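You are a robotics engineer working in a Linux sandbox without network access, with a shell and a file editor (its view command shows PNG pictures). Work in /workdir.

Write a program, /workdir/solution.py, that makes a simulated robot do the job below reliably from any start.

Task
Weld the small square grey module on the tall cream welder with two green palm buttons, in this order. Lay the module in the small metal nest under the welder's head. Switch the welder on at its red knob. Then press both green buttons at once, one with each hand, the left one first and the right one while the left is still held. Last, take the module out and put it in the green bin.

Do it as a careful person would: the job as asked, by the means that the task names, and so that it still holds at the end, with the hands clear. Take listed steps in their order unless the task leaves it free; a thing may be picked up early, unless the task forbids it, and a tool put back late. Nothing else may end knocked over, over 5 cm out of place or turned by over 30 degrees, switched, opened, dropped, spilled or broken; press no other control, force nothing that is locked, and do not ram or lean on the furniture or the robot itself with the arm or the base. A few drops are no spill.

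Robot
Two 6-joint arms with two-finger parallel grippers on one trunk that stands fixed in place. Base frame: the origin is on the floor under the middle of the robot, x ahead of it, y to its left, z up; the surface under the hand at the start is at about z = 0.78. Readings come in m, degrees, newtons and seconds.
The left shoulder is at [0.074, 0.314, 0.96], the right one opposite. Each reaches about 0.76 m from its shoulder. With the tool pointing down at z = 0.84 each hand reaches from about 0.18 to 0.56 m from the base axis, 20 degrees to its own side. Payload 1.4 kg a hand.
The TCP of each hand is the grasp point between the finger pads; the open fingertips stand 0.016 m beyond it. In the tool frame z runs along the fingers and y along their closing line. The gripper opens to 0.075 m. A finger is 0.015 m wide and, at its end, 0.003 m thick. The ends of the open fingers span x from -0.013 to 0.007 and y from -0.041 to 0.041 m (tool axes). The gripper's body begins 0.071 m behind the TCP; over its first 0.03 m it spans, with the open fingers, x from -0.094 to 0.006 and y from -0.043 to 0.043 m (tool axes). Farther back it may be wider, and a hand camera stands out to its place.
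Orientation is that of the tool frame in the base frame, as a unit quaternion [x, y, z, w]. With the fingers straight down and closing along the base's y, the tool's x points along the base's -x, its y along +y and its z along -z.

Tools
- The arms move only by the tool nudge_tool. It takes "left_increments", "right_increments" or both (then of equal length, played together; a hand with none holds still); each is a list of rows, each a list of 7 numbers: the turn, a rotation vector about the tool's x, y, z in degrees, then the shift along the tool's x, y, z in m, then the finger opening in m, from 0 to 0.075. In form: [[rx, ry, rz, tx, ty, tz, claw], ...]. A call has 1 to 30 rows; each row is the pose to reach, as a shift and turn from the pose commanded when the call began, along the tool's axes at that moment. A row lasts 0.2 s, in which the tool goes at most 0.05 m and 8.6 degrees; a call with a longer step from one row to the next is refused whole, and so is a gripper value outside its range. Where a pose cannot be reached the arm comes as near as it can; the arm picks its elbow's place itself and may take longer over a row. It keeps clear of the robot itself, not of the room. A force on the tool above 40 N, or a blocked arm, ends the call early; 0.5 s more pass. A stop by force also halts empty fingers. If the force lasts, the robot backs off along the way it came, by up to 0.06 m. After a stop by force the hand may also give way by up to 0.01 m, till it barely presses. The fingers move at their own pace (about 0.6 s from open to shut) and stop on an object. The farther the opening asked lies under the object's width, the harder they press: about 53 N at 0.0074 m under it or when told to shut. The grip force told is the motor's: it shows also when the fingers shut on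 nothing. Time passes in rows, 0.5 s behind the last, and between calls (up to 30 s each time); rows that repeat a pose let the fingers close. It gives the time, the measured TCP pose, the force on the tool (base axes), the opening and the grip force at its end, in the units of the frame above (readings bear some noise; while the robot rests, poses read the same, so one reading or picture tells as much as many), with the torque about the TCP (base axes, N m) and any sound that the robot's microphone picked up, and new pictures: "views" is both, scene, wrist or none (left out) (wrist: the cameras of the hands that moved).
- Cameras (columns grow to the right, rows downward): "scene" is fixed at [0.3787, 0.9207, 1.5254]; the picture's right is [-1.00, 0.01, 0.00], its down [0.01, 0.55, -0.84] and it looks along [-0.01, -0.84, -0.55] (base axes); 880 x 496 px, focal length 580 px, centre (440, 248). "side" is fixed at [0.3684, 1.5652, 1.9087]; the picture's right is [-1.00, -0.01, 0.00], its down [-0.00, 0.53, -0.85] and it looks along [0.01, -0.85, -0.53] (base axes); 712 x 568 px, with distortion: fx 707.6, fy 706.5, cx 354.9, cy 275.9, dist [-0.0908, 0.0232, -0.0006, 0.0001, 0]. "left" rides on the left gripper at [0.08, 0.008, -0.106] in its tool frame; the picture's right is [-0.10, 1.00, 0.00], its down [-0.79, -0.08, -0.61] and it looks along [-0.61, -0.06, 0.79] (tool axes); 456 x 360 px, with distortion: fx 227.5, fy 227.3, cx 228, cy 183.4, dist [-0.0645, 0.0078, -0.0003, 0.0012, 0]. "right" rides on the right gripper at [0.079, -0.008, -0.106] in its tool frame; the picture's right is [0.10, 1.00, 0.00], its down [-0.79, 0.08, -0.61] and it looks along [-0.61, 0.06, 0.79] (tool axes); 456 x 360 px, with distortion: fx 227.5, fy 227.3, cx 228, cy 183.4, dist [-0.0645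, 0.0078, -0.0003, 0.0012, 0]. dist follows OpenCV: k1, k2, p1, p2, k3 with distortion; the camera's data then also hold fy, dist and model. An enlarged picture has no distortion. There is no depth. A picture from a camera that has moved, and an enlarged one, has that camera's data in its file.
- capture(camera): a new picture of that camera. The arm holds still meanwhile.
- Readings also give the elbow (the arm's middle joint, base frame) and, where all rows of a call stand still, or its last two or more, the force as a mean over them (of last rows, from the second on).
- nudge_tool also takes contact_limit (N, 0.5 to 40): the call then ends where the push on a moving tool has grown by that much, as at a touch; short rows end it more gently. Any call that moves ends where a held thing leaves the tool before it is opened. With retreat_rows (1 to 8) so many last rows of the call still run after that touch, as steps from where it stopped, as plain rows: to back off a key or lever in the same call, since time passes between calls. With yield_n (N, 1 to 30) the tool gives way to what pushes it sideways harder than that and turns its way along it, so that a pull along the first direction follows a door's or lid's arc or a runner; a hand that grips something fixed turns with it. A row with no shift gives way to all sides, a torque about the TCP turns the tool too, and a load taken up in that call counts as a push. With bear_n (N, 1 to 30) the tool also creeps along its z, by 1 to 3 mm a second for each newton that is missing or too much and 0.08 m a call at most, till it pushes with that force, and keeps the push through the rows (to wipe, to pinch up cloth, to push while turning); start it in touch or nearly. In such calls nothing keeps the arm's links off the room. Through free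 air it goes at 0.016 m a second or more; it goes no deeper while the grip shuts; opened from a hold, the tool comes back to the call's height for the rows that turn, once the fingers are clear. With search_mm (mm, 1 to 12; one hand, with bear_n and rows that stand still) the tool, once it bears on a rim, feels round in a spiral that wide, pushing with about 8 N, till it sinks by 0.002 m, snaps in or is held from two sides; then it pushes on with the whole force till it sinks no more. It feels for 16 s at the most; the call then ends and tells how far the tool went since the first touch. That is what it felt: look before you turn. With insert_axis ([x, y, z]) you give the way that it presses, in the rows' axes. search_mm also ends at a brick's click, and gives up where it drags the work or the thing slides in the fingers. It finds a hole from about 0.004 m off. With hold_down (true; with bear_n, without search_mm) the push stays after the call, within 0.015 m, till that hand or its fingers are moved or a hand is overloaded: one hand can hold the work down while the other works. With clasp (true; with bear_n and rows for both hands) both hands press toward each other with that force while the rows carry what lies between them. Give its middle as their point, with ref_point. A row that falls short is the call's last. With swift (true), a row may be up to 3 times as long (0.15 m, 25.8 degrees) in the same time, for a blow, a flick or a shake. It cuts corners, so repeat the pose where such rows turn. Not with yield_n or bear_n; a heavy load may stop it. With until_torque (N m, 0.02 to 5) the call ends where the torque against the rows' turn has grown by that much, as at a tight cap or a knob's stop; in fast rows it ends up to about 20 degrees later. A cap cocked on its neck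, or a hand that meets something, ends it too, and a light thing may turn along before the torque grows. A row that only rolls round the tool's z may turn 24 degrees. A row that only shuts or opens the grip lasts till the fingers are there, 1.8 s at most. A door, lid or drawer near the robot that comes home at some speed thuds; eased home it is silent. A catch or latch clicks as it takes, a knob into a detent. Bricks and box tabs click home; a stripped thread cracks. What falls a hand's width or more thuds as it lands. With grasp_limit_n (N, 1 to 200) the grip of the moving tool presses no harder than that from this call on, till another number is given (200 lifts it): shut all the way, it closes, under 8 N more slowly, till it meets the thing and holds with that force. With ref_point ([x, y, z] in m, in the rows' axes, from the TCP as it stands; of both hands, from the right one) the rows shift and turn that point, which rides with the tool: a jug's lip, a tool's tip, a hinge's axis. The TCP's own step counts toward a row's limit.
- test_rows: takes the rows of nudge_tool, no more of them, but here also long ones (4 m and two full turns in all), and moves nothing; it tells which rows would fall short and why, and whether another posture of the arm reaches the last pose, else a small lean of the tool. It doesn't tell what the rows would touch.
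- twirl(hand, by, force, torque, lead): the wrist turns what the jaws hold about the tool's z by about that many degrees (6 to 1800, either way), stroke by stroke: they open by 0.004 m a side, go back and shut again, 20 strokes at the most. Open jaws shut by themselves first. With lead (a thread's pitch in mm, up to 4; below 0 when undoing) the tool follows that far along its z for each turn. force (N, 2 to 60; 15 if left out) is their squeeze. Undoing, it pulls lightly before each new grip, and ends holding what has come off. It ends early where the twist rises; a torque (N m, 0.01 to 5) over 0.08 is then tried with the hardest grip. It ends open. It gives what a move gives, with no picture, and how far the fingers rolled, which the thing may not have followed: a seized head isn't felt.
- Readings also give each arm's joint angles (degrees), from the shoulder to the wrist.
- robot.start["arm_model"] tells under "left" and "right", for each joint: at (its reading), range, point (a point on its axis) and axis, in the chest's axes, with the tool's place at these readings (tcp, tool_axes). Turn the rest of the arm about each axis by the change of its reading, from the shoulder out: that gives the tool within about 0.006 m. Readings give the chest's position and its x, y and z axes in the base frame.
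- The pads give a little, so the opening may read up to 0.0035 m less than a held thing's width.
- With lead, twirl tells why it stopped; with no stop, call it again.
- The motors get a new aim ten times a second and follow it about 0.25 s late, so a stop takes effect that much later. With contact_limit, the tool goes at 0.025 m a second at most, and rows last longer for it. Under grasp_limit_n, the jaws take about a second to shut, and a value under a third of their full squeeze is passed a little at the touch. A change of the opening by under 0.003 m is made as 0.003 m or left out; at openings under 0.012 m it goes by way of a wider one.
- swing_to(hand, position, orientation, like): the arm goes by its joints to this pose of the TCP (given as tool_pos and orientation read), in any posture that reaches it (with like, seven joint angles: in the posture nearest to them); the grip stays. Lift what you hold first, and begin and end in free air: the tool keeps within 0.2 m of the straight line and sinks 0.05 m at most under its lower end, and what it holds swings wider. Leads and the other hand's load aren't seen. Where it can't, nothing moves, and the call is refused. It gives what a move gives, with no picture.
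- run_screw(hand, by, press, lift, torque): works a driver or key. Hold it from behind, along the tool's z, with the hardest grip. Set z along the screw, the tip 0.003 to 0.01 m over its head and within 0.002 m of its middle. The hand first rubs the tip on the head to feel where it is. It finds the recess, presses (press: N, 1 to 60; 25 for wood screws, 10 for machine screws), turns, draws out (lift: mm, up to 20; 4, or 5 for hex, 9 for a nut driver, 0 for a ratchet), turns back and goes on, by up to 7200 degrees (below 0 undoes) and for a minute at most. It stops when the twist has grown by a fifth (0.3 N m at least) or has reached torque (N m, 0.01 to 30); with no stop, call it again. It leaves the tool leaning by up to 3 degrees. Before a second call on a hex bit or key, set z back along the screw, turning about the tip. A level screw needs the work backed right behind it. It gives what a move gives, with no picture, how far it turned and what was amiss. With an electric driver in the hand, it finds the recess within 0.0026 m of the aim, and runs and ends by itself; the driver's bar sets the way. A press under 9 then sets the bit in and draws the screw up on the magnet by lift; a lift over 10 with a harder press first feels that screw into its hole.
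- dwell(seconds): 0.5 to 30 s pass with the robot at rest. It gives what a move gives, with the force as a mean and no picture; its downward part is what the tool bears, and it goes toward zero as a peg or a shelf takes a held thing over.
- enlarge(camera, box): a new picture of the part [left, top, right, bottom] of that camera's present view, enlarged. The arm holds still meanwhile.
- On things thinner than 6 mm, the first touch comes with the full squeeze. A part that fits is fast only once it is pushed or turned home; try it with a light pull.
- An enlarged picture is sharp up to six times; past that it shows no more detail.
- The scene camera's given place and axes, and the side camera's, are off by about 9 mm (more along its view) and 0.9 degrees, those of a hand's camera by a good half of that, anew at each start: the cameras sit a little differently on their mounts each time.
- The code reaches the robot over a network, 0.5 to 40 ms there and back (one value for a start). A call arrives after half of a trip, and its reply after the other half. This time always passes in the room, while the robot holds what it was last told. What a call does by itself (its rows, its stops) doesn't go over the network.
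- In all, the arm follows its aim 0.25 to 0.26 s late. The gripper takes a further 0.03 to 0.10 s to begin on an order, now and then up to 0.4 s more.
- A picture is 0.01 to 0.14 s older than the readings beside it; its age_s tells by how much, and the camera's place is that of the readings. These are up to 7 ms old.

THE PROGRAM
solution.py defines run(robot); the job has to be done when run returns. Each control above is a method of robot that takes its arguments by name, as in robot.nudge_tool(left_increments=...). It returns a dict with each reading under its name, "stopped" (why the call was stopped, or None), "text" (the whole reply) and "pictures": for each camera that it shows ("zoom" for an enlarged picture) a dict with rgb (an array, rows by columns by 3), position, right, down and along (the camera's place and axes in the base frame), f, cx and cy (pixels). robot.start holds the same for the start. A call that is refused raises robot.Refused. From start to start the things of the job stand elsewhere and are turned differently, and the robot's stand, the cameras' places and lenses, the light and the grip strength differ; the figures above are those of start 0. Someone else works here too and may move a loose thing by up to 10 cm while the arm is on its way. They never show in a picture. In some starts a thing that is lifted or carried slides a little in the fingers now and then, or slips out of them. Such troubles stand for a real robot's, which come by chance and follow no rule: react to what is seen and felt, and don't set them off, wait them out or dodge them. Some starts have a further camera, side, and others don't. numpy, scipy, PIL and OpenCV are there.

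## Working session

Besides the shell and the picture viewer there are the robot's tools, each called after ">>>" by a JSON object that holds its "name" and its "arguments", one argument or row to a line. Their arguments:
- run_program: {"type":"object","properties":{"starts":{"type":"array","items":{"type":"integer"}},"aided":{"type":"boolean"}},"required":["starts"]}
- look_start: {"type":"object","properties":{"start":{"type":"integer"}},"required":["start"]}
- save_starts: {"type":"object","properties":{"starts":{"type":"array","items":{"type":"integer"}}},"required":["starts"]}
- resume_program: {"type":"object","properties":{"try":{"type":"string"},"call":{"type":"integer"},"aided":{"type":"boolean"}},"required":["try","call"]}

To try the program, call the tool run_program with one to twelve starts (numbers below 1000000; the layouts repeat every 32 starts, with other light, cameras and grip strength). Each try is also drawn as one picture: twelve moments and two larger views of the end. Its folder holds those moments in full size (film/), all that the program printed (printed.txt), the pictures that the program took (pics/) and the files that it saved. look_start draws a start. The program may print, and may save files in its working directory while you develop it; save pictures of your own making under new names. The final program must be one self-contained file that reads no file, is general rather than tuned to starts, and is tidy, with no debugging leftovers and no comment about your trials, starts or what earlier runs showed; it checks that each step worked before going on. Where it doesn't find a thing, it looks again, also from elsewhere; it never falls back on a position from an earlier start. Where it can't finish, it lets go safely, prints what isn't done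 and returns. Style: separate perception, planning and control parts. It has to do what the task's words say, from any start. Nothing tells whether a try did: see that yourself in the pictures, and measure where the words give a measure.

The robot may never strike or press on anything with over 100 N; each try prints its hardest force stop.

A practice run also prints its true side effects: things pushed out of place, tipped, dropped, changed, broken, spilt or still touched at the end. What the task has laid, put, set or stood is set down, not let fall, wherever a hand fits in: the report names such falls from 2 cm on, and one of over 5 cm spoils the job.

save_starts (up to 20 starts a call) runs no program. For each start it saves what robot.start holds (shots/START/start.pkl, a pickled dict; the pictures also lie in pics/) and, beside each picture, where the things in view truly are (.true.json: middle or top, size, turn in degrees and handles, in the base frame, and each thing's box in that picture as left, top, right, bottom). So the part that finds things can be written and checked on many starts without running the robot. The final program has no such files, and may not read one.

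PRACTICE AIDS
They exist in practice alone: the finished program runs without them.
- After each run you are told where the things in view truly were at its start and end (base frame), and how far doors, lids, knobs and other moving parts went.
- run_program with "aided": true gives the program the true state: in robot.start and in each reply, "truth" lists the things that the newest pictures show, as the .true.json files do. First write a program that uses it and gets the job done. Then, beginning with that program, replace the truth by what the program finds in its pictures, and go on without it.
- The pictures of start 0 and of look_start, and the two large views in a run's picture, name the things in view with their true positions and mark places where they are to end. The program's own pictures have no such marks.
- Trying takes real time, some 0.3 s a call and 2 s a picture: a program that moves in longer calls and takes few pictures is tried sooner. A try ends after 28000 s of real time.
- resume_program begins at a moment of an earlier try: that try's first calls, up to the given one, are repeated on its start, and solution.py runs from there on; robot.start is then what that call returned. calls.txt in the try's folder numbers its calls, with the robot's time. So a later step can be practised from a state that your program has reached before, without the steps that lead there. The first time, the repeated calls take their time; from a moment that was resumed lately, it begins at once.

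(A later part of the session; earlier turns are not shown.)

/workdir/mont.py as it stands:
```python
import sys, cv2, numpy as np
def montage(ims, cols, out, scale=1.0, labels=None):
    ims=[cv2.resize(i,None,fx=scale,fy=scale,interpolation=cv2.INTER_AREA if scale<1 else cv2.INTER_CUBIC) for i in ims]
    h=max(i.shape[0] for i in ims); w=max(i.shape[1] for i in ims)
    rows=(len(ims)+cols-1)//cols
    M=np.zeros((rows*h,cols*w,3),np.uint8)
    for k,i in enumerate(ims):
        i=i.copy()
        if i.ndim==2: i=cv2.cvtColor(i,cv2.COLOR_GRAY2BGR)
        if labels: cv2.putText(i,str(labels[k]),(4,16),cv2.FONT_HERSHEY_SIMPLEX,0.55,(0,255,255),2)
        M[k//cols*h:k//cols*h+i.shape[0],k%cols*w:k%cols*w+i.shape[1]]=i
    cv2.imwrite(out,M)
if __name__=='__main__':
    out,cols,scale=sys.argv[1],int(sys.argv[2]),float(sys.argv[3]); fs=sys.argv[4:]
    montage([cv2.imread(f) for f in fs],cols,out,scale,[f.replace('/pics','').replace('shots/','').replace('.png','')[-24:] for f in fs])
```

```bash
cd /workdir && cat src/i_job.py; cat debug.py; cat build.sh lg.sh sm.sh
```

```text
# ---------------------------------------------------------------- control: handling the module

GRIP_NEWTONS = 45.0
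MOST_TRANSFERS = 12
NEST_AIM, NEST_PLAY = 0.003, 0.0075
CLOSE_BY, PUSH_DRIFT = 0.03, 0.002


def tie_to_welder(scene, hand):
    """Correct a hand's calibration by a close look at the welder; tells whether it showed."""
    return register(scene, hand, hand.look(apply(scene.welder, box((-0.07, 0.04), (-0.135, 0.135), (-0.01, 0.12)))))


def face_nest(scene, hand, pose):
    """Go to a pose before the nest, and tie the hand to the welder there or else from a little higher."""
    for rise in (0, 0.02, 0.04):
        go(scene, hand, shifted(pose, [-rise, 0, rise]))
        if tie_to_welder(scene, hand):
            return hand.move([pose], SLOW) if rise else None
    raise Trouble(f"the {hand.side} hand's camera didn't make out the welder")


def tie_to_bin(scene, hand):
    """Note where the bin shows from over it, and tell by how much that differs from where it was thought to be."""
    before, scene.bin = scene.bin, fit_bin(hand.look(), scene.bin, (-4, 0, 4), 0.03)
    if scene.bin is None:
        raise Trouble("the bin isn't where it was")
    return scene.bin @ inverse(before)


def hover(scene, transfer):
    """Bring the open hand near the module for a last look; returns the module's frame as it shows then.

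    The flattest grips bring the camera down to the table, so for them the module is seen from a steeper pose.
    """
    hand, flat = transfer.hand, tilt_of(transfer.grip) > max(FREE_TILTS) + 1
    make_room(scene, hand)
    if flat and scene.on_welder(transfer.source):
        face_nest(scene, hand, scene.approach(transfer.source, transfer.grip)[0])
        return transfer.source
    go(scene, hand, scene.approach(transfer.source, FREE_GRIPS[-1] if flat else transfer.grip)[0])
    if not measure_module(scene, hand):
        raise Trouble("the module isn't where it was")
    source = min(quarter_turns(scene.module), key=lambda turn: gap_between(turn, transfer.source)[1])
    if np.any(np.greater(gap_between(source, transfer.source), (0.012, 10))):
        raise Trouble("the module has been moved")
    if flat:
        hand.move(scene.approach(source, transfer.grip)[:1], SLOW)
        tie_to_welder(scene, hand)
    return source


def take(scene, transfer):
    """Grip the module and lift it."""
    hand, source = transfer.hand, hover(scene, transfer)
    *above, down = scene.approach(source, transfer.grip)
    hand.reach(above)
    if hand.feel(down) > 0.007:
        raise Trouble("the fingers met something on their way down")
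    hand.set_opening(0.0, grasp_limit_n=GRIP_NEWTONS)
    if hand.width > HELD_WIDTHS[1]:
        hand.set_opening(WIDE_OPEN)
        hand.reach([shifted(hand.pose, [0, 0, 0.004])])
        hand.set_opening(0.0, grasp_limit_n=GRIP_NEWTONS)
    if not hand.holds():
        raise Trouble("the fingers didn't shut on the module")
    ahead, _, height = (inverse(source) @ hand.pose)[:3, 3]
    hand.carry(frame([ahead, 0, height], transfer.grip[:3, :3]))
    above = scene.approach(source, hand.grip)[:-1]
    draw_back(hand, above[-1:] if gap_between(source, transfer.target)[0] < CLOSE_BY / 2 else above)


def draw_back(hand, above):
    hand.reach(above[-1:], 0.005)
    if len(above) > 1:
        hand.move(above[:1], SLOW)


def lower(hand, pose):
    """Lower the held module till it stands on something, which should be at pose; tells how far off the hand is.

    The soft arm slides ahead as it pushes down, so it aims a little short.
    """
    for depth in (0.006, 0.013, 0.025, 0.04):
        if hand.feel(shifted(pose, [-PUSH_DRIFT, 0, -depth])) > 0.0035:
            return hand.pose[:3, 3] - pose[:3, 3]
    raise Trouble("there is nothing under the module")


def release(scene, hand):
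    hand.relax()
    scene.module, scene.fallen = scene.laid(hand.pose @ inverse(hand.grip)), False
    hand.set_opening(RELEASE_OPENING)
    hand.carry(None)


def set_down(scene, hand, spot, tolerance):
    """Stand the held module within tolerance of spot, let go and draw back."""
    *above, down = scene.approach(spot, hand.grip)
    hand.reach(above[-1:], min(tolerance, 0.004))
    miss = lower(hand, down)
    for _ in range(2):
        if np.linalg.norm(miss[:2]) > tolerance + 0.001:
            hand.relax()
            hand.reach([shifted(down, [0, 0, miss[2] + 0.008])])
            miss = lower(hand, down)
    if miss[2] > 0.015:
        raise Trouble("something is in the way under the module")
    release(scene, hand)
    draw_back(hand, [shifted(pose, [*miss[:2], max(miss[2], 0)]) for pose in above])
    hand.set_opening(WIDE_OPEN)


def put(scene, hand, spot):
    """Carry the held module to spot and leave it there."""
    if scene.on_welder(spot) and gap_between(hand.pose, spot @ hand.grip)[0] < CLOSE_BY:
        return set_down(scene, hand, spot, 0.002)
    if scene.on_welder(spot):
        face_nest(scene, hand, scene.approach(spot, hand.grip)[0])
        return set_down(scene, hand, spot, 0.002)
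    go(scene, hand, scene.approach(spot, hand.grip)[0])
    set_down(scene, hand, tie_to_bin(scene, hand) @ spot if scene.in_bin(spot) else spot, 0.008)


def let_go(scene, hand):
    """After trouble: set the module down if it is still held, and raise the open hand."""
    if hand.grip is not None and hand.holds():
        spots = plan_parking(scene, hand)
        for spot in spots[:1] + spots[3:4]:
            with contextlib.suppress(Trouble):
                hand.relax()
                return put(scene, hand, spot)
            if hand.grip is None or not hand.holds():
                break
    with contextlib.suppress(Trouble):
        if hand.grip is not None and hand.holds():
            lower(hand, scene.laid(hand.pose @ inverse(hand.grip)) @ hand.grip)
            release(scene, hand)
    if hand.grip is not None:
        scene.module = scene.laid(hand.pose @ inverse(hand.grip))
        scene.fallen = scene.ever_fallen = True
        hand.carry(None)
    hand.relax()
    hand.set_opening(WIDE_OPEN)
    hand.play([shifted(hand.aim, [0, 0, 0.012])])


def bring(scene, spots, grips, arrived):
    """Take the module to one of spots(), in as many transfers as it needs, till arrived(tries) is seen to hold.

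    A module that fell into place is taken up and set down again, if there is room for that.
    """
    for tries in range(MOST_TRANSFERS):
        if scene.bin is None:
            search(scene)
        if arrived(tries) and not scene.fallen:
            break
        transfer = plan_transfer(scene, spots(), grips)
        if transfer is None:
            break
        try:
            take(scene, transfer)
            put(scene, transfer.hand, transfer.target)
        except Trouble as trouble:
            print(f"Trying again: {trouble}.")
            let_go(scene, transfer.hand)
        inspect_module(scene, transfer.hand)
    if not arrived(MOST_TRANSFERS):
        raise Trouble("the module couldn't be brought there")


def load_nest(scene):
    search(scene)
    inspect_module(scene, scene.nearer_hand(scene.module[:3, 3]))
    bring(scene, lambda: [scene.welder], NEST_GRIPS,
          lambda tries: scene.in_nest(scene.module, min(NEST_AIM + 0.0005 * max(tries - 2, 0), NEST_PLAY)))


def unload_nest(scene):
    inspect_module(scene, scene.hands["left"])
    bring(scene, lambda: bin_spots(scene), FREE_GRIPS, lambda tries: scene.in_bin(scene.module))


# ---------------------------------------------------------------- control: working the welder

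BAR_WIDTHS = (0.005, 0.02)
MOST_PUSHES = 8


def is_on(scene, hand):
    """Look at the welder's front from before the knob, and note whether it is on."""
    sight = hand.look(apply(scene.welder, KNOB + box((0, 0.025), (-0.04, 0.04), (-0.04, 0.09))))
    register(scene, hand, sight)
    scene.knob = KNOB_ON if display_lit(sight, scene.welder) else 0.0
    return scene.knob == KNOB_ON


def turn_knob(hand, pose, start, end):
    """Take the knob's bar at pose with the fingers rolled by start, roll them to end, let go and draw back."""
    hand.reach([pose @ frame((0, 0, -0.025))])
    hand.feel(pose)
    straight = hand.aim
    if start:
        hand.roll(start)
    hand.set_opening(0.0, grasp_limit_n=GRIP_NEWTONS)
    if BAR_WIDTHS[0] < hand.width < BAR_WIDTHS[1]:
        hand.roll(end - start)
    hand.set_opening(KNOB_OPENING)
    back = frame((0, 0, -KNOB_HOVER))
    hand.play(in_steps([hand.aim, hand.aim @ back], *SLOW) + [straight @ back])


def switch_on(scene):
    hand, pose = plan_turn(scene)
    turns = [(0, KNOB_ON + 3), (0, KNOB_ON + 7), (60, KNOB_ON + 7)]
    make_room(scene, hand)
    go(scene, hand, pose @ frame((0, 0, -KNOB_HOVER)))
    hand.set_opening(KNOB_OPENING)
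    while not is_on(scene, hand):
        if not turns:
            raise Trouble("the welder's display stays dark")
        turn_knob(hand, pose, *turns.pop(0))
        hand.reach([pose @ frame((0, 0, -KNOB_HOVER))], 0.005)
    rest(scene, [hand])


def poise(scene, hand):
    """Bring a hand's shut fingertips close over its button; returns the pose in which they will touch it."""
    pose = plan_press(scene, hand)
    if pose is None:
        raise Trouble(f"the {hand.side} button is out of reach")
    go(scene, hand, shifted(pose, [0, 0, BUTTON_HOVER]) @ frame((0, 0, -0.03)))
    register(scene, hand, hand.look(apply(scene.welder, BUTTONS[hand.side] + box(*[(-0.03, 0.03)] * 2, (-0.02, 0)))))
    hand.set_opening(0.0, grasp_limit_n=20)
    hand.reach([shifted(pose, [0, 0, 0.012])], 0.004)
    return pose


def hold_button(hand, pose):
    """Push harder till the button clicks, then one step more, which keeps it down; tells all that was heard."""
    heard = ""
    for _ in range(MOST_PUSHES):
        clicked = "click" in heard
        stopped = hand.push_down(pose)
        heard += hand.heard
        if clicked or stopped or hand.pose[2, 3] < pose[2, 3] - 0.016:
            break
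    return heard


def press_buttons(scene):
    """Hold the left button and press the right one; the thud of the welder's head tells that it has welded."""
    left, right = scene.hands["left"], scene.hands["right"]
    for _ in range(3):
        poses = {hand: poise(scene, hand) for hand in (left, right)}
        above = {hand: shifted(hand.aim, [0, 0, 0.02]) for hand in poses}
        held = "click" in hold_button(left, poses[left])
        welded = held and "thud" in hold_button(right, poses[right]) + right.wait(1.5)
        for hand in (right, left):
            hand.play(in_steps([hand.aim, above[hand]], *SLOW))
            hand.move([hand.pose @ frame((0, 0, -0.05))])
            hand.set_opening(WIDE_OPEN)
        if welded:
            return
        switch_on(scene)
    raise Trouble("the welder's head wasn't heard to come down")


# ---------------------------------------------------------------- the job

STEPS = (("lay the module in the nest", load_nest), ("switch the welder on", switch_on),
         ("press both green buttons", press_buttons), ("put the module in the green bin", unload_nest))


def run(robot):
    hands = {side: Hand(robot, side) for side in ("left", "right")}
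    steps, scene = list(STEPS), None
    try:
        scene = find_welder(robot, hands)
        while steps:
            steps[0][1](scene)
            print(f"Done: {steps.pop(0)[0]}.")
    except (Trouble, robot.Refused) as trouble:
        print(f"Stopped: {trouble}. Not done: {'; '.join(name for name, _ in steps)}.")
    for hand in hands.values() if scene is not None else ():
        try:
            if steps:
                let_go(scene, hand)
            rest(scene, [hand])
        except (Trouble, robot.Refused) as trouble:
            print(f"The {hand.side} hand wasn't drawn back: {trouble}.")


# ======== development only
import os, sys, time, pickle
np.set_printoptions(precision=1, suppress=True, linewidth=200)
class DBG: n=0; truth={}; scene=None; t=0.0; calls=0; save=True; fits=[]
_U=np.array([1e3,1e3,1e3,57.3,57.3,57.3])
def _log(*a): 
    with open('log.txt','a') as f: print(f'[{DBG.calls:3d} {DBG.t:5.0f}]',*a,file=f)
def _draw(parts,sight,pose,name):
    ims=[]
    for v in sight.views:
        im=v.rgb[...,::-1].copy(); s=560/im.shape[1] if im.shape[1]/im.shape[0]>560/440 else 440/im.shape[0]
        im=cv2.resize(im,None,fx=s,fy=s,interpolation=cv2.INTER_CUBIC)
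        o=outline_of(parts,v,sight.in_camera(pose),sight.blockers)
        for p in v.project(apply(sight.in_camera(pose),o.points)):
            cv2.circle(im,tuple(int(q) for q in np.round(((p+0.5)*s-0.5)*16)),14,(255,0,255),-1,cv2.LINE_AA,4)
        im=im[::-1,::-1]; ims.append(np.pad(im,((0,441-im.shape[0]),(0,0),(0,0))))
    cv2.imwrite(f'f{DBG.n:03d}_{name}.jpg',np.hstack(ims)); DBG.n+=1
def _keep(name,parts,sight,guess,extra):
    DBG.fits.append(dict(n=DBG.n,name=name,views=[{**v.__dict__,'_maps':{}} for v in sight.views],camera=sight.camera.copy(),blockers=sight.blockers,guess=guess,truth=dict(DBG.truth),
        scene=None if DBG.scene is None else {k:getattr(DBG.scene,k) for k in ('welder','bin','module','edge','knob')},**extra))
_fit_near=fit_near
def fit_near(parts,sight,guess,sigmas,pivot=np.eye(4),search=0.0):
    fit=_fit_near(parts,sight,guess,sigmas,pivot,search); who=sys._getframe(1).f_code.co_name
    if who not in ('<listcomp>','fit_lying'):
        _log(f'f{DBG.n} {who} sup {fit.support:.2f} n {fit.count}',untwist(inverse(guess)@fit.pose)*_U)
        _keep(who,parts,sight,guess,dict(sigmas=sigmas,pivot=pivot,search=search,fit=fit.pose)); _draw(parts,sight,fit.pose,who)
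    return fit
_fit_lying=fit_lying
def fit_lying(parts,sight,guesses,*a,**k):
    fit=_fit_lying(parts,sight,guesses,*a,**k); who=sys._getframe(1).f_code.co_name
    name={'fit_module':'switch module','fit_bin':'parts bin'}.get(who); L=DBG.scene.local(fit.pose); txt=''
    if name in DBG.truth:
        T=DBG.truth[name]; N=np.array(DBG.nest); tr=np.r_[T['centre'][:2],T['foot_top_z'][0]]-N
        txt=f"err {(L[:3,3]-tr)*1e3} {wrap(yaw_of(L)-T['yaw'],90):.1f} true {tr*1e3} {wrap(T['yaw'],90):.1f} tilt {T['tilt']}"
    _log(f'f{DBG.n} {who} sup {fit.support:.2f} n {fit.count} at {L[:3,3]*1e3} {wrap(yaw_of(L),90):.1f} tilt {np.degrees(np.arccos(min(1,L[2,2]))):.1f}',txt)
    _keep(who,parts,sight,guesses[0],dict(fit=fit.pose)); _draw(parts,sight,fit.pose,who)
    return fit
_si=Scene.__init__
def _init(self,*a): _si(self,*a); DBG.scene=self
Scene.__init__=_init
_pt=plan_transfer
def plan_transfer(scene,*a):
    t=_pt(scene,*a)
    if t is not None:
        L=scene.local(t.target); _log(f'PLAN {t.hand.side} tilt {np.degrees(np.arccos(-t.grip[2,2])):.0f} yaw {yaw_of(t.source):.0f} -> {L[:3,3]*1e3} {yaw_of(L):.0f} cost {t.cost:.1f} edge {scene.edge}',
          'room',1e3*scene.room(t.hand,scene.approach(t.source,t.grip),.075,None,True)[0].min().round(4),1e3*scene.room(t.hand,scene.approach(t.target,t.grip),RELEASE_OPENING,t.grip,True)[0].min().round(4))
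    cv2.imwrite(f'clutter{DBG.n:03d}.png',255*scene.clutter[::-1,::-1].astype(np.uint8))
    return t
_feel=Hand.feel
def _f(self,pose,*a,**k):
    r=_feel(self,pose,*a,**k); _log('feel',self.side,f'short {r*1e3:.1f}','miss',(self.pose[:3,3]-pose[:3,3])*1e3,'rot',untwist(inverse(pose)@self.pose)[3:]*57.3,_where(self)); return r
def _where(h):
    if not DBG.truth: return ''
    h.robot.capture(camera=h.side); T=DBG.truth['switch module']
    return f"TRUE {(np.r_[T['centre'][:2],T['foot_top_z'][0]]-DBG.nest)*1e3} yaw {wrap(T['yaw'],90):.0f} tilt {T['tilt']}"
Hand.feel=_f
_so=Hand.set_opening
def _s(self,o,**k):
    r=_so(self,o,**k); _log('opening',self.side,o,'->',self.width); return r
Hand.set_opening=_s
class _Robot:
    def __init__(s,r): s._r=r; s._note(r.start); DBG.robot=s
    def _note(s,rep):
        DBG.t=rep.get('t',DBG.t); T=rep.get('truth')
        if 'left_wrist_force' in rep: DBG.last=rep
        if T:
            DBG.truth.update({t['name']:t for t in T} if isinstance(T,list) else T)
            if 'ultrasonic welder nest' in DBG.truth: DBG.nest=DBG.truth['ultrasonic welder nest']['top']
    def __getattr__(s,k):
        a=getattr(s._r,k)
        if k in('Refused','start'): return a
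        def call(**kw):
            rep=a(**kw); DBG.calls+=1; s._note(rep)
            if rep.get('stopped'): _log('STOPPED',rep['stopped'])
            for line in rep.get('text','').split('\n'):
                if any(w in line.lower() for w in('sound','heard','click','thud','reach','short')): _log('TEXT',line[:300])
            return rep
        return call
_run=run
_print=print
def print(*a,**k):
    if 'file' not in k: _log('PRINT',*a)
    _print(*a,**k)
def run(robot):
    try: _run(_Robot(robot))
    finally:
        pickle.dump((DBG.moves,DBG.plays,DBG.arms),open('moves.pkl','wb'))
        if DBG.save: pickle.dump(DBG.fits,open('fits.pkl','wb'))
        _log('END cpu',time.process_time())
_move=Hand.move
DBG.moves=[]
def _p(self,corners,*a,**k):
    r0=self.read; _move(self,corners,*a,**k); miss=(self.pose[:3,3]-corners[-1][:3,3])*1e3
    who=sys._getframe(1).f_code.co_name; who+='<'+sys._getframe(2).f_code.co_name
    DBG.moves.append(dict(who=who,miss=miss,rot=gap_between(self.pose,corners[-1])[1],held=self.grip is not None))
    if VERBOSE: _log('  ',who,self.side,'read+',(self.read[:3,3]-r0[:3,3])*1e3,'miss',miss)
Hand.move=_p
VERBOSE=True

_pd=Hand.push_down
def _pdn(self,pose):
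    r=_pd(self,pose); DBG.robot.capture(camera='scene')
    _log('push',self.side,(self.pose[:3,3]-pose[:3,3])*1e3,DBG.last[self.side+'_wrist_force'],{k[18:]:round(v['now'],4) for k,v in DBG.truth.items() if k.startswith('ultra') and 'now' in v and 'power' not in k}); return r
Hand.push_down=_pdn

DBG.plays=[]
_fo=Hand.follow
def _fol(self,reply,aims):
    before=self.aim; r0=self.read; _fo(self,reply,aims)
    real=getattr(self,'real',before); self.real=real@inverse(before)@self.aim
    who=[sys._getframe(k).f_code.co_name for k in range(2,7)]
    DBG.plays.append(dict(side=self.side,who=who,aims=[real@inverse(before)@a for a in aims],real=self.real,r0=r0,read=self.read,held=self.grip is not None,stopped=bool(reply['stopped']),force=reply[self.side+'_wrist_force'],t=reply['t'],joints=reply[self.side+'_joint angles']))
    DBG.arms={**getattr(DBG,'arms',{}),self.side:self.arm.__dict__}
Hand.follow=_fol

_co=Hand.correct
def _cor(self,pose):
    r0=self.read; _co(self,pose); _log('   correct',self.side,'read+',(self.read[:3,3]-r0[:3,3])*1e3,'miss',(self.pose[:3,3]-pose[:3,3])*1e3,f'{gap_between(self.pose,pose)[1]:.1f}')
Hand.correct=_cor
#!/bin/sh
cd /workdir; if [ "$1" = final ]; then cat src/*.py > solution.py; else cat src/*.py debug.py $1 > solution.py; fi; python3 -m py_compile solution.py
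#!/bin/sh
# lg.sh run [pattern]
grep -hE "${2:-.}" /workdir/runs/$1*/log.txt | sed 's/  */ /g; s/\[ /[/g; s/the force on the tool changed.*//' | cut -c1-${3:-200}
#!/bin/sh
# sm.sh RUNNO : one short block per start
for d in /workdir/runs/$1_start*; do echo "== $(basename $d) $(tail -1 $d/log.txt)"; grep -hE 'PLAN|Trying|Stopped|STOPPED|wasn|TEXT' $d/log.txt | sed 's/  */ /g; s/\[ /[/g; s/edge -0.[0-9]*//; s/\(\.[0-9]\)[0-9]\{3,\}/\1/g; s/TEXT heard: //; s/the force on the tool changed.*//' | cut -c1-130 | awk '{ if ($0 ~ /\] (click|thud)/) {printf "%s; ", $0; f=1} else { if(f) print ""; f=0; print } } END{if(f) print ""}'; done
```

```bash
cd /workdir && ./sm.sh 027 | head -150
```

```text
== 027_start1 [202   274] END cpu 24.359154128
[35 45] PLAN left tilt 67 yaw -16 -> [0. 0. 0.] 0 cost 2.5  room 27.5 9.2
[39 49] PRINT Trying again: the module isn't where it was.
[57 66] PLAN left tilt 67 yaw -20 -> [0. 0. 0.] 0 cost 2.4  room 27.5 9.2
[99 120] click; [121 157] click; [127 162] thud, click; 
[142 183] PLAN left tilt 67 yaw 2 -> [-133. -120. -45.] 0 cost 3.4  room 10.0 24.0
[170 222] PLAN right tilt 25 yaw 0 -> [-88.3 -305.1 -41. ] -10 cost 0.9  room 32.5 15.8
== 027_start10 [199   203] END cpu 29.081934533
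[35 43] PLAN left tilt 40 yaw 1 -> [-133. 80. -45.] 0 cost 3.5  room 38.8 24.0
[39 47] PRINT Trying again: the module isn't where it was.
[57 63] PLAN left tilt 49 yaw -2 -> [-133. 80. -45.] 0 cost 4.0  room 16.6 24.0
[82 93] PLAN left tilt 67 yaw 0 -> [0. 0. 0.] 0 cost 2.2  room 27.5 9.2
[86 97] PRINT Trying again: the module isn't where it was.
[93 103] PLAN left tilt 67 yaw 0 -> [0. 0. 0.] 0 cost 2.2  room 27.5 9.2
[97 107] PRINT Trying again: the module isn't where it was.
[104 113] PLAN left tilt 67 yaw 0 -> [0. 0. 0.] 0 cost 2.2  room 27.5 9.2
[108 117] PRINT Trying again: the module isn't where it was.
[115 123] PLAN left tilt 67 yaw 0 -> [0. 0. 0.] 0 cost 2.2  room 27.5 9.2
[119 127] PRINT Trying again: the module isn't where it was.
[126 133] PLAN left tilt 67 yaw 0 -> [0. 0. 0.] 0 cost 2.2  room 27.5 9.2
[130 137] PRINT Trying again: the module isn't where it was.
[137 143] PLAN left tilt 67 yaw 0 -> [0. 0. 0.] 0 cost 2.2  room 27.5 9.2
[141 147] PRINT Trying again: the module isn't where it was.
[148 153] PLAN left tilt 67 yaw 0 -> [0. 0. 0.] 0 cost 2.2  room 27.5 9.2
[152 157] PRINT Trying again: the module isn't where it was.
[159 163] PLAN left tilt 67 yaw 0 -> [0. 0. 0.] 0 cost 2.2  room 27.5 9.2
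[163 167] PRINT Trying again: the module isn't where it was.
[170 173] PLAN left tilt 67 yaw 0 -> [0. 0. 0.] 0 cost 2.2  room 27.5 9.2
[174 178] PRINT Trying again: the module isn't where it was.
[181 183] PLAN left tilt 67 yaw 0 -> [0. 0. 0.] 0 cost 2.2  room 27.5 9.2
[185 187] PRINT Trying again: the module isn't where it was.
[192 193] PRINT Stopped: the module couldn't be brought there. Not done: lay the module in the nest; switch the welder on; press b
== 027_start12 [189   200] END cpu 28.050662294
[37 52] PLAN left tilt 36 yaw -5 -> [-133. 80. -45.] 0 cost 6.2  room 3.0 24.0
[61 80] PLAN left tilt 67 yaw 0 -> [0. 0. 0.] 0 cost 2.2  room 27.5 9.2
[65 84] PRINT Trying again: the module isn't where it was.
[72 90] PLAN left tilt 67 yaw 0 -> [0. 0. 0.] 0 cost 2.2  room 27.5 9.2
[76 94] PRINT Trying again: the module isn't where it was.
[83 100] PLAN left tilt 67 yaw 0 -> [0. 0. 0.] 0 cost 2.2  room 27.5 9.2
[87 104] PRINT Trying again: the module isn't where it was.
[94 110] PLAN left tilt 67 yaw 0 -> [0. 0. 0.] 0 cost 2.2  room 27.5 9.2
[98 114] PRINT Trying again: the module isn't where it was.
[105 120] PLAN left tilt 67 yaw 0 -> [0. 0. 0.] 0 cost 2.2  room 27.5 9.2
[109 124] PRINT Trying again: the module isn't where it was.
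[116 130] PLAN left tilt 67 yaw 0 -> [0. 0. 0.] 0 cost 2.2  room 27.5 9.2
[120 134] PRINT Trying again: the module isn't where it was.
[127 140] PLAN left tilt 67 yaw 0 -> [0. 0. 0.] 0 cost 2.2  room 27.5 9.2
[131 144] PRINT Trying again: the module isn't where it was.
[138 150] PLAN left tilt 67 yaw 0 -> [0. 0. 0.] 0 cost 2.2  room 27.5 9.2
[142 154] PRINT Trying again: the module isn't where it was.
[149 160] PLAN left tilt 67 yaw 0 -> [0. 0. 0.] 0 cost 2.2  room 27.5 9.2
[153 164] PRINT Trying again: the module isn't where it was.
[160 170] PLAN left tilt 67 yaw -0 -> [0. 0. 0.] 0 cost 2.2  room 27.5 9.2
[164 175] PRINT Trying again: the module isn't where it was.
[171 180] PLAN left tilt 67 yaw -0 -> [0. 0. 0.] 0 cost 2.2  room 27.5 9.2
[175 185] PRINT Trying again: the module isn't where it was.
[182 190] PRINT Stopped: the module couldn't be brought there. Not done: lay the module in the nest; switch the welder on; press b
== 027_start15 [295   384] END cpu 35.030308813
[35 42] PLAN left tilt 67 yaw -37 -> [0. 0. 0.] 0 cost 2.5  room 27.5 9.2
[50 58] STOPPED stopped in row 4 (left hand): the held thing left the tool; the commanded pose is now the measured one
[50 58] PRINT Trying again: the module slipped out of the fingers.
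[57 65] PLAN left tilt 67 yaw -42 -> [0. 0. 0.] 0 cost 2.5  room 21.0 9.2
[89 102] PLAN left tilt 67 yaw -1 -> [0. 0. 0.] 0 cost 3.4  room 9.7 12.3
[113 130] PLAN left tilt 67 yaw 1 -> [0. 0. 0.] 0 cost 2.9  room 12.6 12.3
[140 162] PLAN left tilt 67 yaw -0 -> [0. 0. 0.] 0 cost 2.7  room 11.1 9.2
[179 211] click; [203 249] click; [209 254] click, thud; 
[224 277] PLAN left tilt 67 yaw -1 -> [-133. -80. -45.] 0 cost 3.0  room 10.8 24.0
[250 312] PLAN right tilt 25 yaw 2 -> [-86. -234.4 -41. ] 20 cost 0.7  room 20.8 20.8
[265 341] PRINT Trying again: the bin isn't where it was.
[288 369] PRINT Stopped: the module couldn't be brought there. Not done: put the module in the green bin.
== 027_start18 [166   215] END cpu 13.144266518
[40 56] PLAN left tilt 40 yaw 0 -> [-133. 120. -45.] 0 cost 3.5  room 38.8 24.0
[65 86] PLAN left tilt 67 yaw -0 -> [0. 0. 0.] 0 cost 2.2  room 27.5 9.2
[98 122] PLAN left tilt 67 yaw -0 -> [0. 0. 0.] 0 cost 2.7  room 13.7 12.3
[156 199] STOPPED stopped in row 8 (right hand): the arm was blocked (hand on something outside); the commanded pose is now the me
[156 199] click; 
[159 205] PRINT Stopped: the right hand was held up on its way. Not done: switch the welder on; press both green buttons; put the 
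[166 215] PRINT The right hand wasn't drawn back: the right hand was held up on its way.
== 027_start2 [350   477] END cpu 60.882945554
[35 43] PLAN left tilt 25 yaw 36 -> [-133. 120. -45.] 0 cost 3.2  room 45.0 24.0
[59 72] PLAN left tilt 67 yaw 0 -> [0. 0. 0.] 0 cost 2.2  room 27.5 9.2
[74 89] STOPPED stopped in row 6 (left hand): the held thing left the tool; the commanded pose is now the measured one
[74 89] PRINT Trying again: the module slipped out of the fingers.
[92 106] PLAN left tilt 67 yaw 0 -> [0. 0. 0.] 0 cost 2.1  room 27.5 9.2
[112 128] STOPPED stopped in row 6 (left hand): the held thing left the tool; the commanded pose is now the measured one
[112 128] PRINT Trying again: the module slipped out of the fingers.
[130 146] PLAN left tilt 67 yaw -16 -> [0. 0. 0.] 0 cost 2.7  room 15.2 12.3
[178 204] click; [201 243] click; [207 248] click, thud; 
[222 269] PLAN left tilt 67 yaw 0 -> [-133. -80. -45.] 0 cost 3.2  room 9.7 24.0
[249 306] PLAN right tilt 31 yaw 1 -> [-59.3 -267.2 -41. ] 42 cost 0.8  room 24.9 21.8
[264 334] PRINT Trying again: the bin isn't where it was.
[343 466] PRINT Stopped: the module couldn't be found. Not done: put the module in the green bin.
== 027_start5 [228   308] END cpu 30.711314173
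[35 40] PLAN left tilt 67 yaw 10 -> [0. 0. 0.] 0 cost 2.2  room 27.5 9.2
[67 75] PLAN left tilt 67 yaw -0 -> [0. 0. 0.] 0 cost 2.7  room 13.5 12.3
[108 130] click; [130 167] click; [136 172] click, thud; 
[151 193] PLAN left tilt 67 yaw -0 -> [-133. -120. -45.] 0 cost 3.5  room 9.5 24.0
[178 230] PLAN right tilt 25 yaw 1 -> [-82.2 -320.6 -41. ] -1 cost 0.8  room 30.0 20.8
[194 258] PRINT Trying again: the bin isn't where it was.
[221 293] PRINT Stopped: the module couldn't be brought there. Not done: put the module in the green bin.
== 027_start6 [251   336] END cpu 37.197985861
[35 42] PLAN left tilt 67 yaw -29 -> [0. 0. 0.] 0 cost 2.2  room 27.5 9.2
[50 60] STOPPED stopped in row 7 (left hand): the held thing left the tool; the commanded pose is now the measured one
[50 60] PRINT Trying again: the module slipped out of the fingers.
[68 78] PLAN left tilt 67 yaw -15 -> [0. 0. 0.] 0 cost 2.2  room 27.5 9.2
[116 136] click; [138 172] click; [146 179] thud, click; [148 180] click, thud; 
[161 201] PLAN left tilt 67 yaw -0 -> [-133. -160. -45.] 0 cost 3.0  room 11.9 24.0
[173 222] STOPPED stopped in row 9 (left hand): the held thing left the tool; the commanded pose is now the measured one
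[173 222] PRINT Trying again: the module slipped out of the fingers.
[191 241] PLAN left tilt 40 yaw -26 -> [-133. -160. -45.] 0 cost 2.0  room 25.2 24.0
[202 260] STOPPED stopped in row 6 (left hand): the held thing left the tool; the commanded pose is now the measured one
[202 260] PRINT Trying again: the module slipped out of the fingers.
[222 287] PLAN right tilt 40 yaw -12 -> [-101.8 -301.2 -41. ] 32 cost 1.4  room 32.3 13.2
```

```bash
cd /workdir && ./lg.sh 027_start2 . 190 | awk -F'[][]' '{split($2,a," "); if (a[1]>=245 && a[1]<=285) print}'; ls runs/027_start2 | head -20; ls runs/027_start2/film
```

```text
[245 303] opening left 0.075 -> 0.075
[246 306] visit<inspect_module left read+ [-36.5 19.6 43.3] miss [-0. 0.4 0.8]
[249 306] f56 fit_welder sup 0.74 n 114 [-0.6 0.5 -0.3 0.1 0. 0.1]
[249 306] f57 fit_module sup 0.82 n 499 at [-130.8 -80.3 -42.6] 0.6 tilt 0.3 err [1.2 0.7 2.4] -0.4 true [-132. -81. -45.] 1.0 tilt 0
[249 306] PLAN right tilt 31 yaw 1 -> [-59.3 -267.2 -41. ] 42 cost 0.8 edge -0.20399999999999996 room 24.9 21.8
[250 317] go<rest left read+ [-205.6 468.5 120.2] miss [0.5 1.1 -2.3]
[251 321] go<hover right read+ [257.3 317.4 -162.4] miss [0.3 0.3 0.6]
[254 322] f58 fit_welder sup 0.74 n 87 [0.9 -0.8 1.9 0.1 -0.4 -0.2]
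[254 322] f59 fit_module sup 0.78 n 558 at [-130.8 -80.1 -43.4] 0.8 tilt 0.5 err [1.2 0.9 1.6] -0.2 true [-132. -81. -45.] 1.0 tilt 0
[255 323] reach<take right read+ [0.2 -1.2 -2.1] miss [-0. -0.4 -3.5]
[256 324] correct right read+ [-0.8 -0.9 2.6] miss [-0.8 -1.3 -0.9] 0.2
[259 327] feel right short 3.6 miss [-0.4 1.5 3.7] rot [-0.3 -0.3 0. ] TRUE [-132. -81. -45.] yaw 1 tilt 0
[260 329] opening right 0.0 -> 0.0512
[261 330] reach<draw_back right read+ [-1.1 -0.8 36.5] miss [-1.1 0.2 0.5]
[262 333] go<put right read+ [71.9 -193.4 48.5] miss [-1.6 -2.8 5. ]
[264 334] f60 fit_bin sup 0.36 n 135 at [-61.3 -303. -47.5] -35.9 tilt 0.5 err [17.7 28. -2.5] 0.1 true [-79. -331. -45.] -36.0 tilt 0
[264 334] PRINT Trying again: the bin isn't where it was.
[270 342] feel right short 62.5 miss [9.4 2.1 62.6] rot [-0.2 -7.2 0.3] TRUE [-99. -204. 5.] yaw -1 tilt 9
[272 344] opening right 0.064 -> 0.064
[274 346] opening right 0.075 -> 0.075
[276 348] visit<inspect_module right read+ [-45.3 -3.9 9.7] miss [-0.1 0.8 -5.5]
[279 349] f61 fit_welder sup 0.74 n 131 [1.7 -4.2 -3.5 -0.3 0.1 -0.4]
[279 349] f62 fit_module sup 0.05 n 488 at [-82.4 -198.2 -46.1] -0.2 tilt 0.6 err [27.6 30.8 -5.1] 39.8 true [-110. -229. -41.] -40.0 tilt 90
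[279 349] f63 fit_module sup 0.05 n 390 at [-70.7 -211.1 -45.7] -8.4 tilt 1.3 err [39.3 17.9 -4.7] 31.6 true [-110. -229. -41.] -40.0 tilt 90
[280 352] visit<inspect_module right read+ [-17.8 -70.5 23.5] miss [0.3 0.2 0.9]
[283 353] f64 fit_welder sup 0.66 n 169 [-4.1 -0.5 -9.9 -0.6 1. 0.1]
[283 353] f65 fit_module sup 0.14 n 469 at [-88.4 -214.7 -45.5] -18.4 tilt 0.4 err [21.6 14.3 -4.5] 21.6 true [-110. -229. -41.] -40.0 tilt 90
[283 353] f66 fit_module sup 0.15 n 385 at [-84.8 -213.6 -52. ] -4.8 tilt 0.9 err [25.2 15.4 -11. ] 35.2 true [-110. -229. -41.] -40.0 tilt 90
[284 355] visit<survey_at right read+ [-36.7 63.1 74.6] miss [0.2 0.4 -0.3]
calls.txt
clutter012.png
clutter016.png
clutter029.png
clutter045.png
clutter055.png
clutter058.png
f000_calibrate_camera.jpg
f001_fit_welder.jpg
f002_fit_welder.jpg
f003_calibrate_camera.jpg
f004_fit_welder.jpg
f005_fit_welder.jpg
f006_fit_welder.jpg
f007_fit_module.jpg
f008_fit_welder.jpg
f009_fit_bin.jpg
f010_fit_welder.jpg
f011_fit_module.jpg
f012_fit_welder.jpg
00_0s.png
01_23s.png
02_61s.png
03_86s.png
04_112s.png
05_145s.png
06_200s.png
07_241s.png
08_248s.png
09_296s.png
10_420s.png
11_477s.png
```

```bash
cd /workdir && ./lg.sh 027_start15 . 190 | awk -F'[][]' '{split($2,a," "); if (a[1]>=248) print}'; ./lg.sh 027_start15 fit_bin 190
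```

```text
[250 312] f39 fit_welder sup 0.75 n 89 [0.3 -2.7 -1.1 -0.6 0. -0.2]
[250 312] f40 fit_module sup 0.83 n 509 at [-133.7 -78.6 -42.6] 1.6 tilt 0.6 err [1.3 0.4 2.4] -0.4 true [-135. -79. -45.] 2.0 tilt 0
[250 312] PLAN right tilt 25 yaw 2 -> [-86. -234.4 -41. ] 20 cost 0.7 edge -0.20399999999999996 room 20.8 20.8
[251 322] go<rest left read+ [-159.1 472.9 121.7] miss [-0.1 -0.5 -1.8]
[252 328] go<hover right read+ [206.5 310.8 -162.9] miss [-0. -1.2 1. ]
[255 328] f41 fit_welder sup 0.66 n 82 [-0.8 -2.1 0.9 1.3 0. -0.4]
[255 328] f42 fit_module sup 0.75 n 569 at [-131.3 -79.8 -44.3] 2.6 tilt 0.7 err [3.7 -0.8 0.7] 0.6 true [-135. -79. -45.] 2.0 tilt 0
[256 330] reach<take right read+ [-1.4 -3.6 -6.3] miss [-2.4 -2.2 -5. ]
[257 331] correct right read+ [3.5 2.4 5.6] miss [1.1 0.2 0.6] 0.6
[260 335] feel right short 3.2 miss [0.7 0.1 3.2] rot [-0.4 -0.4 0.2] TRUE [-135. -79. -45.] yaw 2 tilt 0
[261 337] opening right 0.0 -> 0.0511
[262 338] reach<draw_back right read+ [-1.5 -0.9 36.9] miss [-1.5 -0.6 0.9]
[263 340] go<put right read+ [50.1 -153.8 50.1] miss [1.9 -0.3 4.8]
[265 341] f43 fit_bin sup 0.22 n 91 at [-100.8 -295.3 -45.2] 5.5 tilt 0.0 err [-3.8 52.7 -0.2] 0.5 true [-97. -348. -45.] 5.0 tilt 0
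[265 341] PRINT Trying again: the bin isn't where it was.
[269 346] go<put right read+ [-20.1 40.3 -23.9] miss [0.9 1.1 2.5]
[270 346] reach<set_down right read+ [-0.2 0.2 -1.2] miss [0.7 1.3 1.3]
[273 350] feel right short 4.5 miss [-2.1 -0.7 4.6] rot [-0. 0.1 0. ] TRUE [-141. -199. -45.] yaw -1 tilt 0
[275 353] opening right 0.064 -> 0.0641
[276 354] reach<draw_back right read+ [0.9 -0.7 32.7] miss [0.7 0.3 -4. ]
[277 355] opening right 0.075 -> 0.0749
[278 357] visit<inspect_module right read+ [-54. -4.7 35.1] miss [-1.2 -0.1 -2.5]
[281 358] f44 fit_welder sup 0.78 n 72 [-0.7 0.6 -1.7 -0. 0.2 0.1]
[281 358] f45 fit_module sup 0.93 n 508 at [-138. -199.4 -43.4] 0.1 tilt 0.6 err [3. -1.4 1.6] 1.1 true [-141. -198. -45.] -1.0 tilt 0
[282 361] go<rest right read+ [-152.5 -183.9 127.3] miss [-1.2 0.6 -0.3]
[283 364] visit<survey_at left read+ [165.7 -197.5 -28.4] miss [-0.1 0.6 0.4]
[285 365] f46 fit_welder sup 0.78 n 175 [-0.4 0.5 0.4 0. -0.1 -0. ]
[286 368] visit<survey_at left read+ [-97.3 -152. -2. ] miss [-0.1 -0.2 -1.1]
[288 369] f47 fit_welder sup 0.74 n 165 [-0. 0.2 0.4 -0.2 -0. 0.1]
[288 369] f48 fit_bin sup 0.84 n 122 at [-95. -348.8 -47.1] 5.6 tilt 0.2 err [2. -0.8 -2.1] 0.6 true [-97. -348. -45.] 5.0 tilt 0
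[288 369] PRINT Stopped: the module couldn't be brought there. Not done: put the module in the green bin.
[290 377] opening left 0.075 -> 0.0749
[292 381] go<rest left read+ [-68.1 351.2 20.3] miss [1.2 0.2 -1.7]
[294 383] opening right 0.075 -> 0.0749
[295 384] END cpu 35.030308813
[31 36] f9 fit_bin sup 0.94 n 113 at [-83.8 -261.3 -45.9] 4.6 tilt 0.6 err [3.2 -0.3 -0.9] 0.6 true [-87. -261. -45.] 4.0 tilt 0
[265 341] f43 fit_bin sup 0.22 n 91 at [-100.8 -295.3 -45.2] 5.5 tilt 0.0 err [-3.8 52.7 -0.2] 0.5 true [-97. -348. -45.] 5.0 tilt 0
[288 369] f48 fit_bin sup 0.84 n 122 at [-95. -348.8 -47.1] 5.6 tilt 0.2 err [2. -0.8 -2.1] 0.6 true [-97. -348. -45.] 5.0 tilt 0
```

```bash
cd /workdir && cat t3.py dev.py sub.py; cat t10.py; ./lg.sh 027_start5 . 190 | awk -F'[][]' '{split($2,a," "); if (a[1]>=190) print}' | grep -E 'fit_|PRINT|feel'; ./lg.sh 027_start5 fit_bin 190;  ./lg.sh 027_start2 fit_bin 190
```

```text
from dev import *
class R: pass
def scene_of(s):
    st=pickle.load(open(f'shots/{s}/start.pkl','rb')); T=truth(s); r=R(); r.start=st
    H={k:Hand(r,k) for k in ('left','right')}
    sc=Scene(H,upright(T['ultrasonic welder nest']['top'],0)); sc.edge=-0.204
    f=lambda k: upright([*T[k]['centre'][:2],.78],T[k]['yaw'])
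    sc.module=f('switch module'); sc.bin=f('parts bin')
    c=apply(sc.welder,grid(*TABLE_PATCH,0,CELL)); sc.clutter=np.linalg.norm(c[...,:2]-T['insulating tape']['centre'][:2],axis=-1)<.036
    return sc
def show(sc,t):
    if t is None: return 'NONE'
    L=sc.local(t.target); tilt=np.degrees(np.arccos(-t.grip[2,2]))
    return f'{t.hand.side[0]}{tilt:.0f} y{yaw_of(t.source):.0f}->({L[0,3]:.2f},{L[1,3]:.2f},{yaw_of(L):.0f}) c{t.cost:.1f} d{1e3*sc.room(t.hand,sc.approach(t.source,t.grip),.075,None,True)[0].min():.0f}/{1e3*sc.room(t.hand,sc.approach(t.target,t.grip),RELEASE_OPENING,t.grip,True)[0].min():.0f}'
if __name__=='__main__':
  for s in map(int,sys.argv[1:]):
    sc=scene_of(s); out=[]; t0=time.time()
    for targets,grips,done in (([sc.welder],NEST_GRIPS,lambda: sc.in_nest(sc.module,.004)),(bin_spots(sc),FREE_GRIPS,lambda: sc.in_bin(sc.module))):
        for k in range(4):
            t=plan_transfer(sc,targets,grips); out.append(show(sc,t))
            if t is None: sc.module=sc.welder; break
            sc.module=t.target
            if done(): break
    print(s,' | '.join(out),round(time.time()-t0),flush=True)
import json, pickle, glob, os, sys, time
for _f in sorted(glob.glob('/workdir/src/*.py')): exec(compile(open(_f).read(),_f,'exec'))
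from mont import montage
np.set_printoptions(precision=4, suppress=True, linewidth=200)
def truth(s):
    T={}
    for f in glob.glob(f'/workdir/shots/{s}/pics/*.true.json'):
        j=json.load(open(f))
        L=j if isinstance(j,list) else j.get('things',j)
        if isinstance(L,dict): T.update(L)
        else: T.update({t['name']:t for t in L})
    return T
def draw(parts,view,pose,blockers=(),s=1,flip=False,gamma=1.0,im=None,col=(255,0,255)):
    if im is None:
        im=cv2.resize((255*(view.rgb[...,::-1]/255.)**gamma).astype(np.uint8),None,fx=s,fy=s,interpolation=cv2.INTER_CUBIC)
    o=outline_of(parts,view,pose,blockers)
    for p in view.project(apply(pose,o.points)):
        cv2.circle(im,tuple(np.round(((p+0.5)*s-0.5)*16).astype(int)),10,col,-1,cv2.LINE_AA,4)
    return im[::-1,::-1].copy() if flip else im
def mkview(d):
    v=View.__new__(View); v.__dict__.update(d); return v
def survey(pattern='runs/01[23]_start*/log.pkl'):
    for f in sorted(glob.glob(pattern)):
        T,log=pickle.load(open(f,'rb'))
        for tag,side,views,cam,bl,fit,W,pose,read in log:
            yield f.split('/')[1],T,tag,side,Sight([mkview(d) for d in views],cam,bl),fit,W
def sub(path, old, new, count=1):
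    path='/workdir/src/'+path if not path.startswith('/') else path
    s=open(path).read(); assert old in s, (path, old); open(path,'w').write(s.replace(old,new,count))
from dev import *
def bins():
    for p in sorted(glob.glob('runs/0[12]*/fits.pkl')):
        if p<'runs/017': continue
        for f in pickle.load(open(p,'rb')):
            if f['name']=='fit_bin' and 'parts bin' in f['truth']:
                T=f['truth']['parts bin']; N=np.array(f['truth']['ultrasonic welder nest']['top'])
                f['true']=f['scene']['welder']@upright(np.r_[T['centre'][:2],.78]-N,T['yaw']); f['run']=p.split('/')[1]
                f['sight']=Sight([mkview(d) for d in f['views']],f['camera'],f['blockers']); yield f
if __name__=='__main__':
    B=list(bins()); print(len(B)); ims=[]
    for f in B:
        if (f['run'],f['n']) in {('025_start23',22),('025_start23',35),('025_start8',17),('025_start14',13),('025_start8',51),('021_start3',9)}:
            v=f['sight'].views[0]; row=[v.rgb[...,::-1]]
            for c,g in ((DEEP_GREEN,250),(GREEN,250),(BRIGHT,120)):
                ch=v.channel(c,0.8); row.append(cv2.cvtColor(np.clip(110+g*(ch-np.median(ch[:120])),0,255).astype(np.uint8),cv2.COLOR_GRAY2BGR))
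            ims.append(np.hstack([r[:220][::-1,::-1] for r in row]))
    cv2.imwrite('tmp/a.png',np.vstack(ims))
[194 258] f32 fit_bin sup 0.00 n 0 at [-109.2 -312.5 -45. ] -20.5 tilt 0.0 err [-89.2 -11.5 0. ] -3.5 true [-20. -301. -45.] -17.0 tilt 0
[194 258] PRINT Trying again: the bin isn't where it was.
[204 270] feel right short 5.1 miss [-3.4 -1.5 5.3] rot [0.2 1.1 -0. ] TRUE [-139. -200. -45.] yaw 0 tilt 1
[213 278] f33 fit_welder sup 0.66 n 68 [-1.8 1.3 -1. 0.2 0.2 0.2]
[213 278] f34 fit_module sup 0.94 n 513 at [-137.3 -200.9 -44.3] -0.4 tilt 1.2 err [1.7 -0.9 0.7] -0.4 true [-139. -200. -45.] 0.0 tilt 0
[217 285] f35 fit_welder sup 0.67 n 166 [-0.6 0.7 0.5 0. -0.1 -0. ]
[217 285] f36 fit_bin sup 0.95 n 42 at [-42.9 -265.8 -45.3] -18.2 tilt 0.2 err [-22.9 35.2 -0.3] -1.2 true [-20. -301. -45.] -17.0 tilt 0
[221 293] f37 fit_welder sup 0.78 n 106 [-1.4 -0.1 1. 0.2 -0.3 0.4]
[221 293] f38 fit_bin sup 0.88 n 110 at [-31.2 -266.4 -49.8] -17.1 tilt 0.5 err [-11.2 34.6 -4.8] -0.1 true [-20. -301. -45.] -17.0 tilt 0
[221 293] PRINT Stopped: the module couldn't be brought there. Not done: put the module in the green bin.
[31 36] f9 fit_bin sup 0.77 n 132 at [-89.9 -346.4 -48.2] -16.5 tilt 0.1 err [2.1 -1.4 -3.2] 0.5 true [-92. -345. -45.] -17.0 tilt 0
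[194 258] f32 fit_bin sup 0.00 n 0 at [-109.2 -312.5 -45. ] -20.5 tilt 0.0 err [-89.2 -11.5 0. ] -3.5 true [-20. -301. -45.] -17.0 tilt 0
[217 285] f36 fit_bin sup 0.95 n 42 at [-42.9 -265.8 -45.3] -18.2 tilt 0.2 err [-22.9 35.2 -0.3] -1.2 true [-20. -301. -45.] -17.0 tilt 0
[221 293] f38 fit_bin sup 0.88 n 110 at [-31.2 -266.4 -49.8] -17.1 tilt 0.5 err [-11.2 34.6 -4.8] -0.1 true [-20. -301. -45.] -17.0 tilt 0
[31 37] f9 fit_bin sup 0.97 n 76 at [-51.7 -272.1 -46.3] -32.9 tilt 0.3 err [2.3 -2.1 -1.3] 0.1 true [-54. -270. -45.] -33.0 tilt 0
[264 334] f60 fit_bin sup 0.36 n 135 at [-61.3 -303. -47.5] -35.9 tilt 0.5 err [17.7 28. -2.5] 0.1 true [-79. -331. -45.] -36.0 tilt 0
[286 356] f68 fit_bin sup 0.83 n 173 at [-82.3 -296.7 -46.1] -29.3 tilt 0.3 err [3.7 0.3 -1.1] 0.7 true [-86. -297. -45.] -30.0 tilt 0
```

```bash
cd /workdir && python3 mont.py tmp/a.png 3 1.0 runs/027_start5/f032* runs/027_start5/f036* runs/027_start5/f038* runs/027_start2/f060* runs/027_start15/f043* runs/027_start15/f048*; cat runs/027_start5/printed.txt | tail -5; ls runs/027_start5 | grep -v '^f0'
```

```text
Done: lay the module in the nest.
Done: switch the welder on.
Done: press both green buttons.
Trying again: the bin isn't where it was.
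Stopped: the module couldn't be brought there. Not done: put the module in the green bin.
calls.txt
clutter012.png
clutter018.png
clutter027.png
clutter030.png
clutter039.png
film
film.png
fits.pkl
log.txt
moves.pkl
pics
printed.txt
solution.py
```

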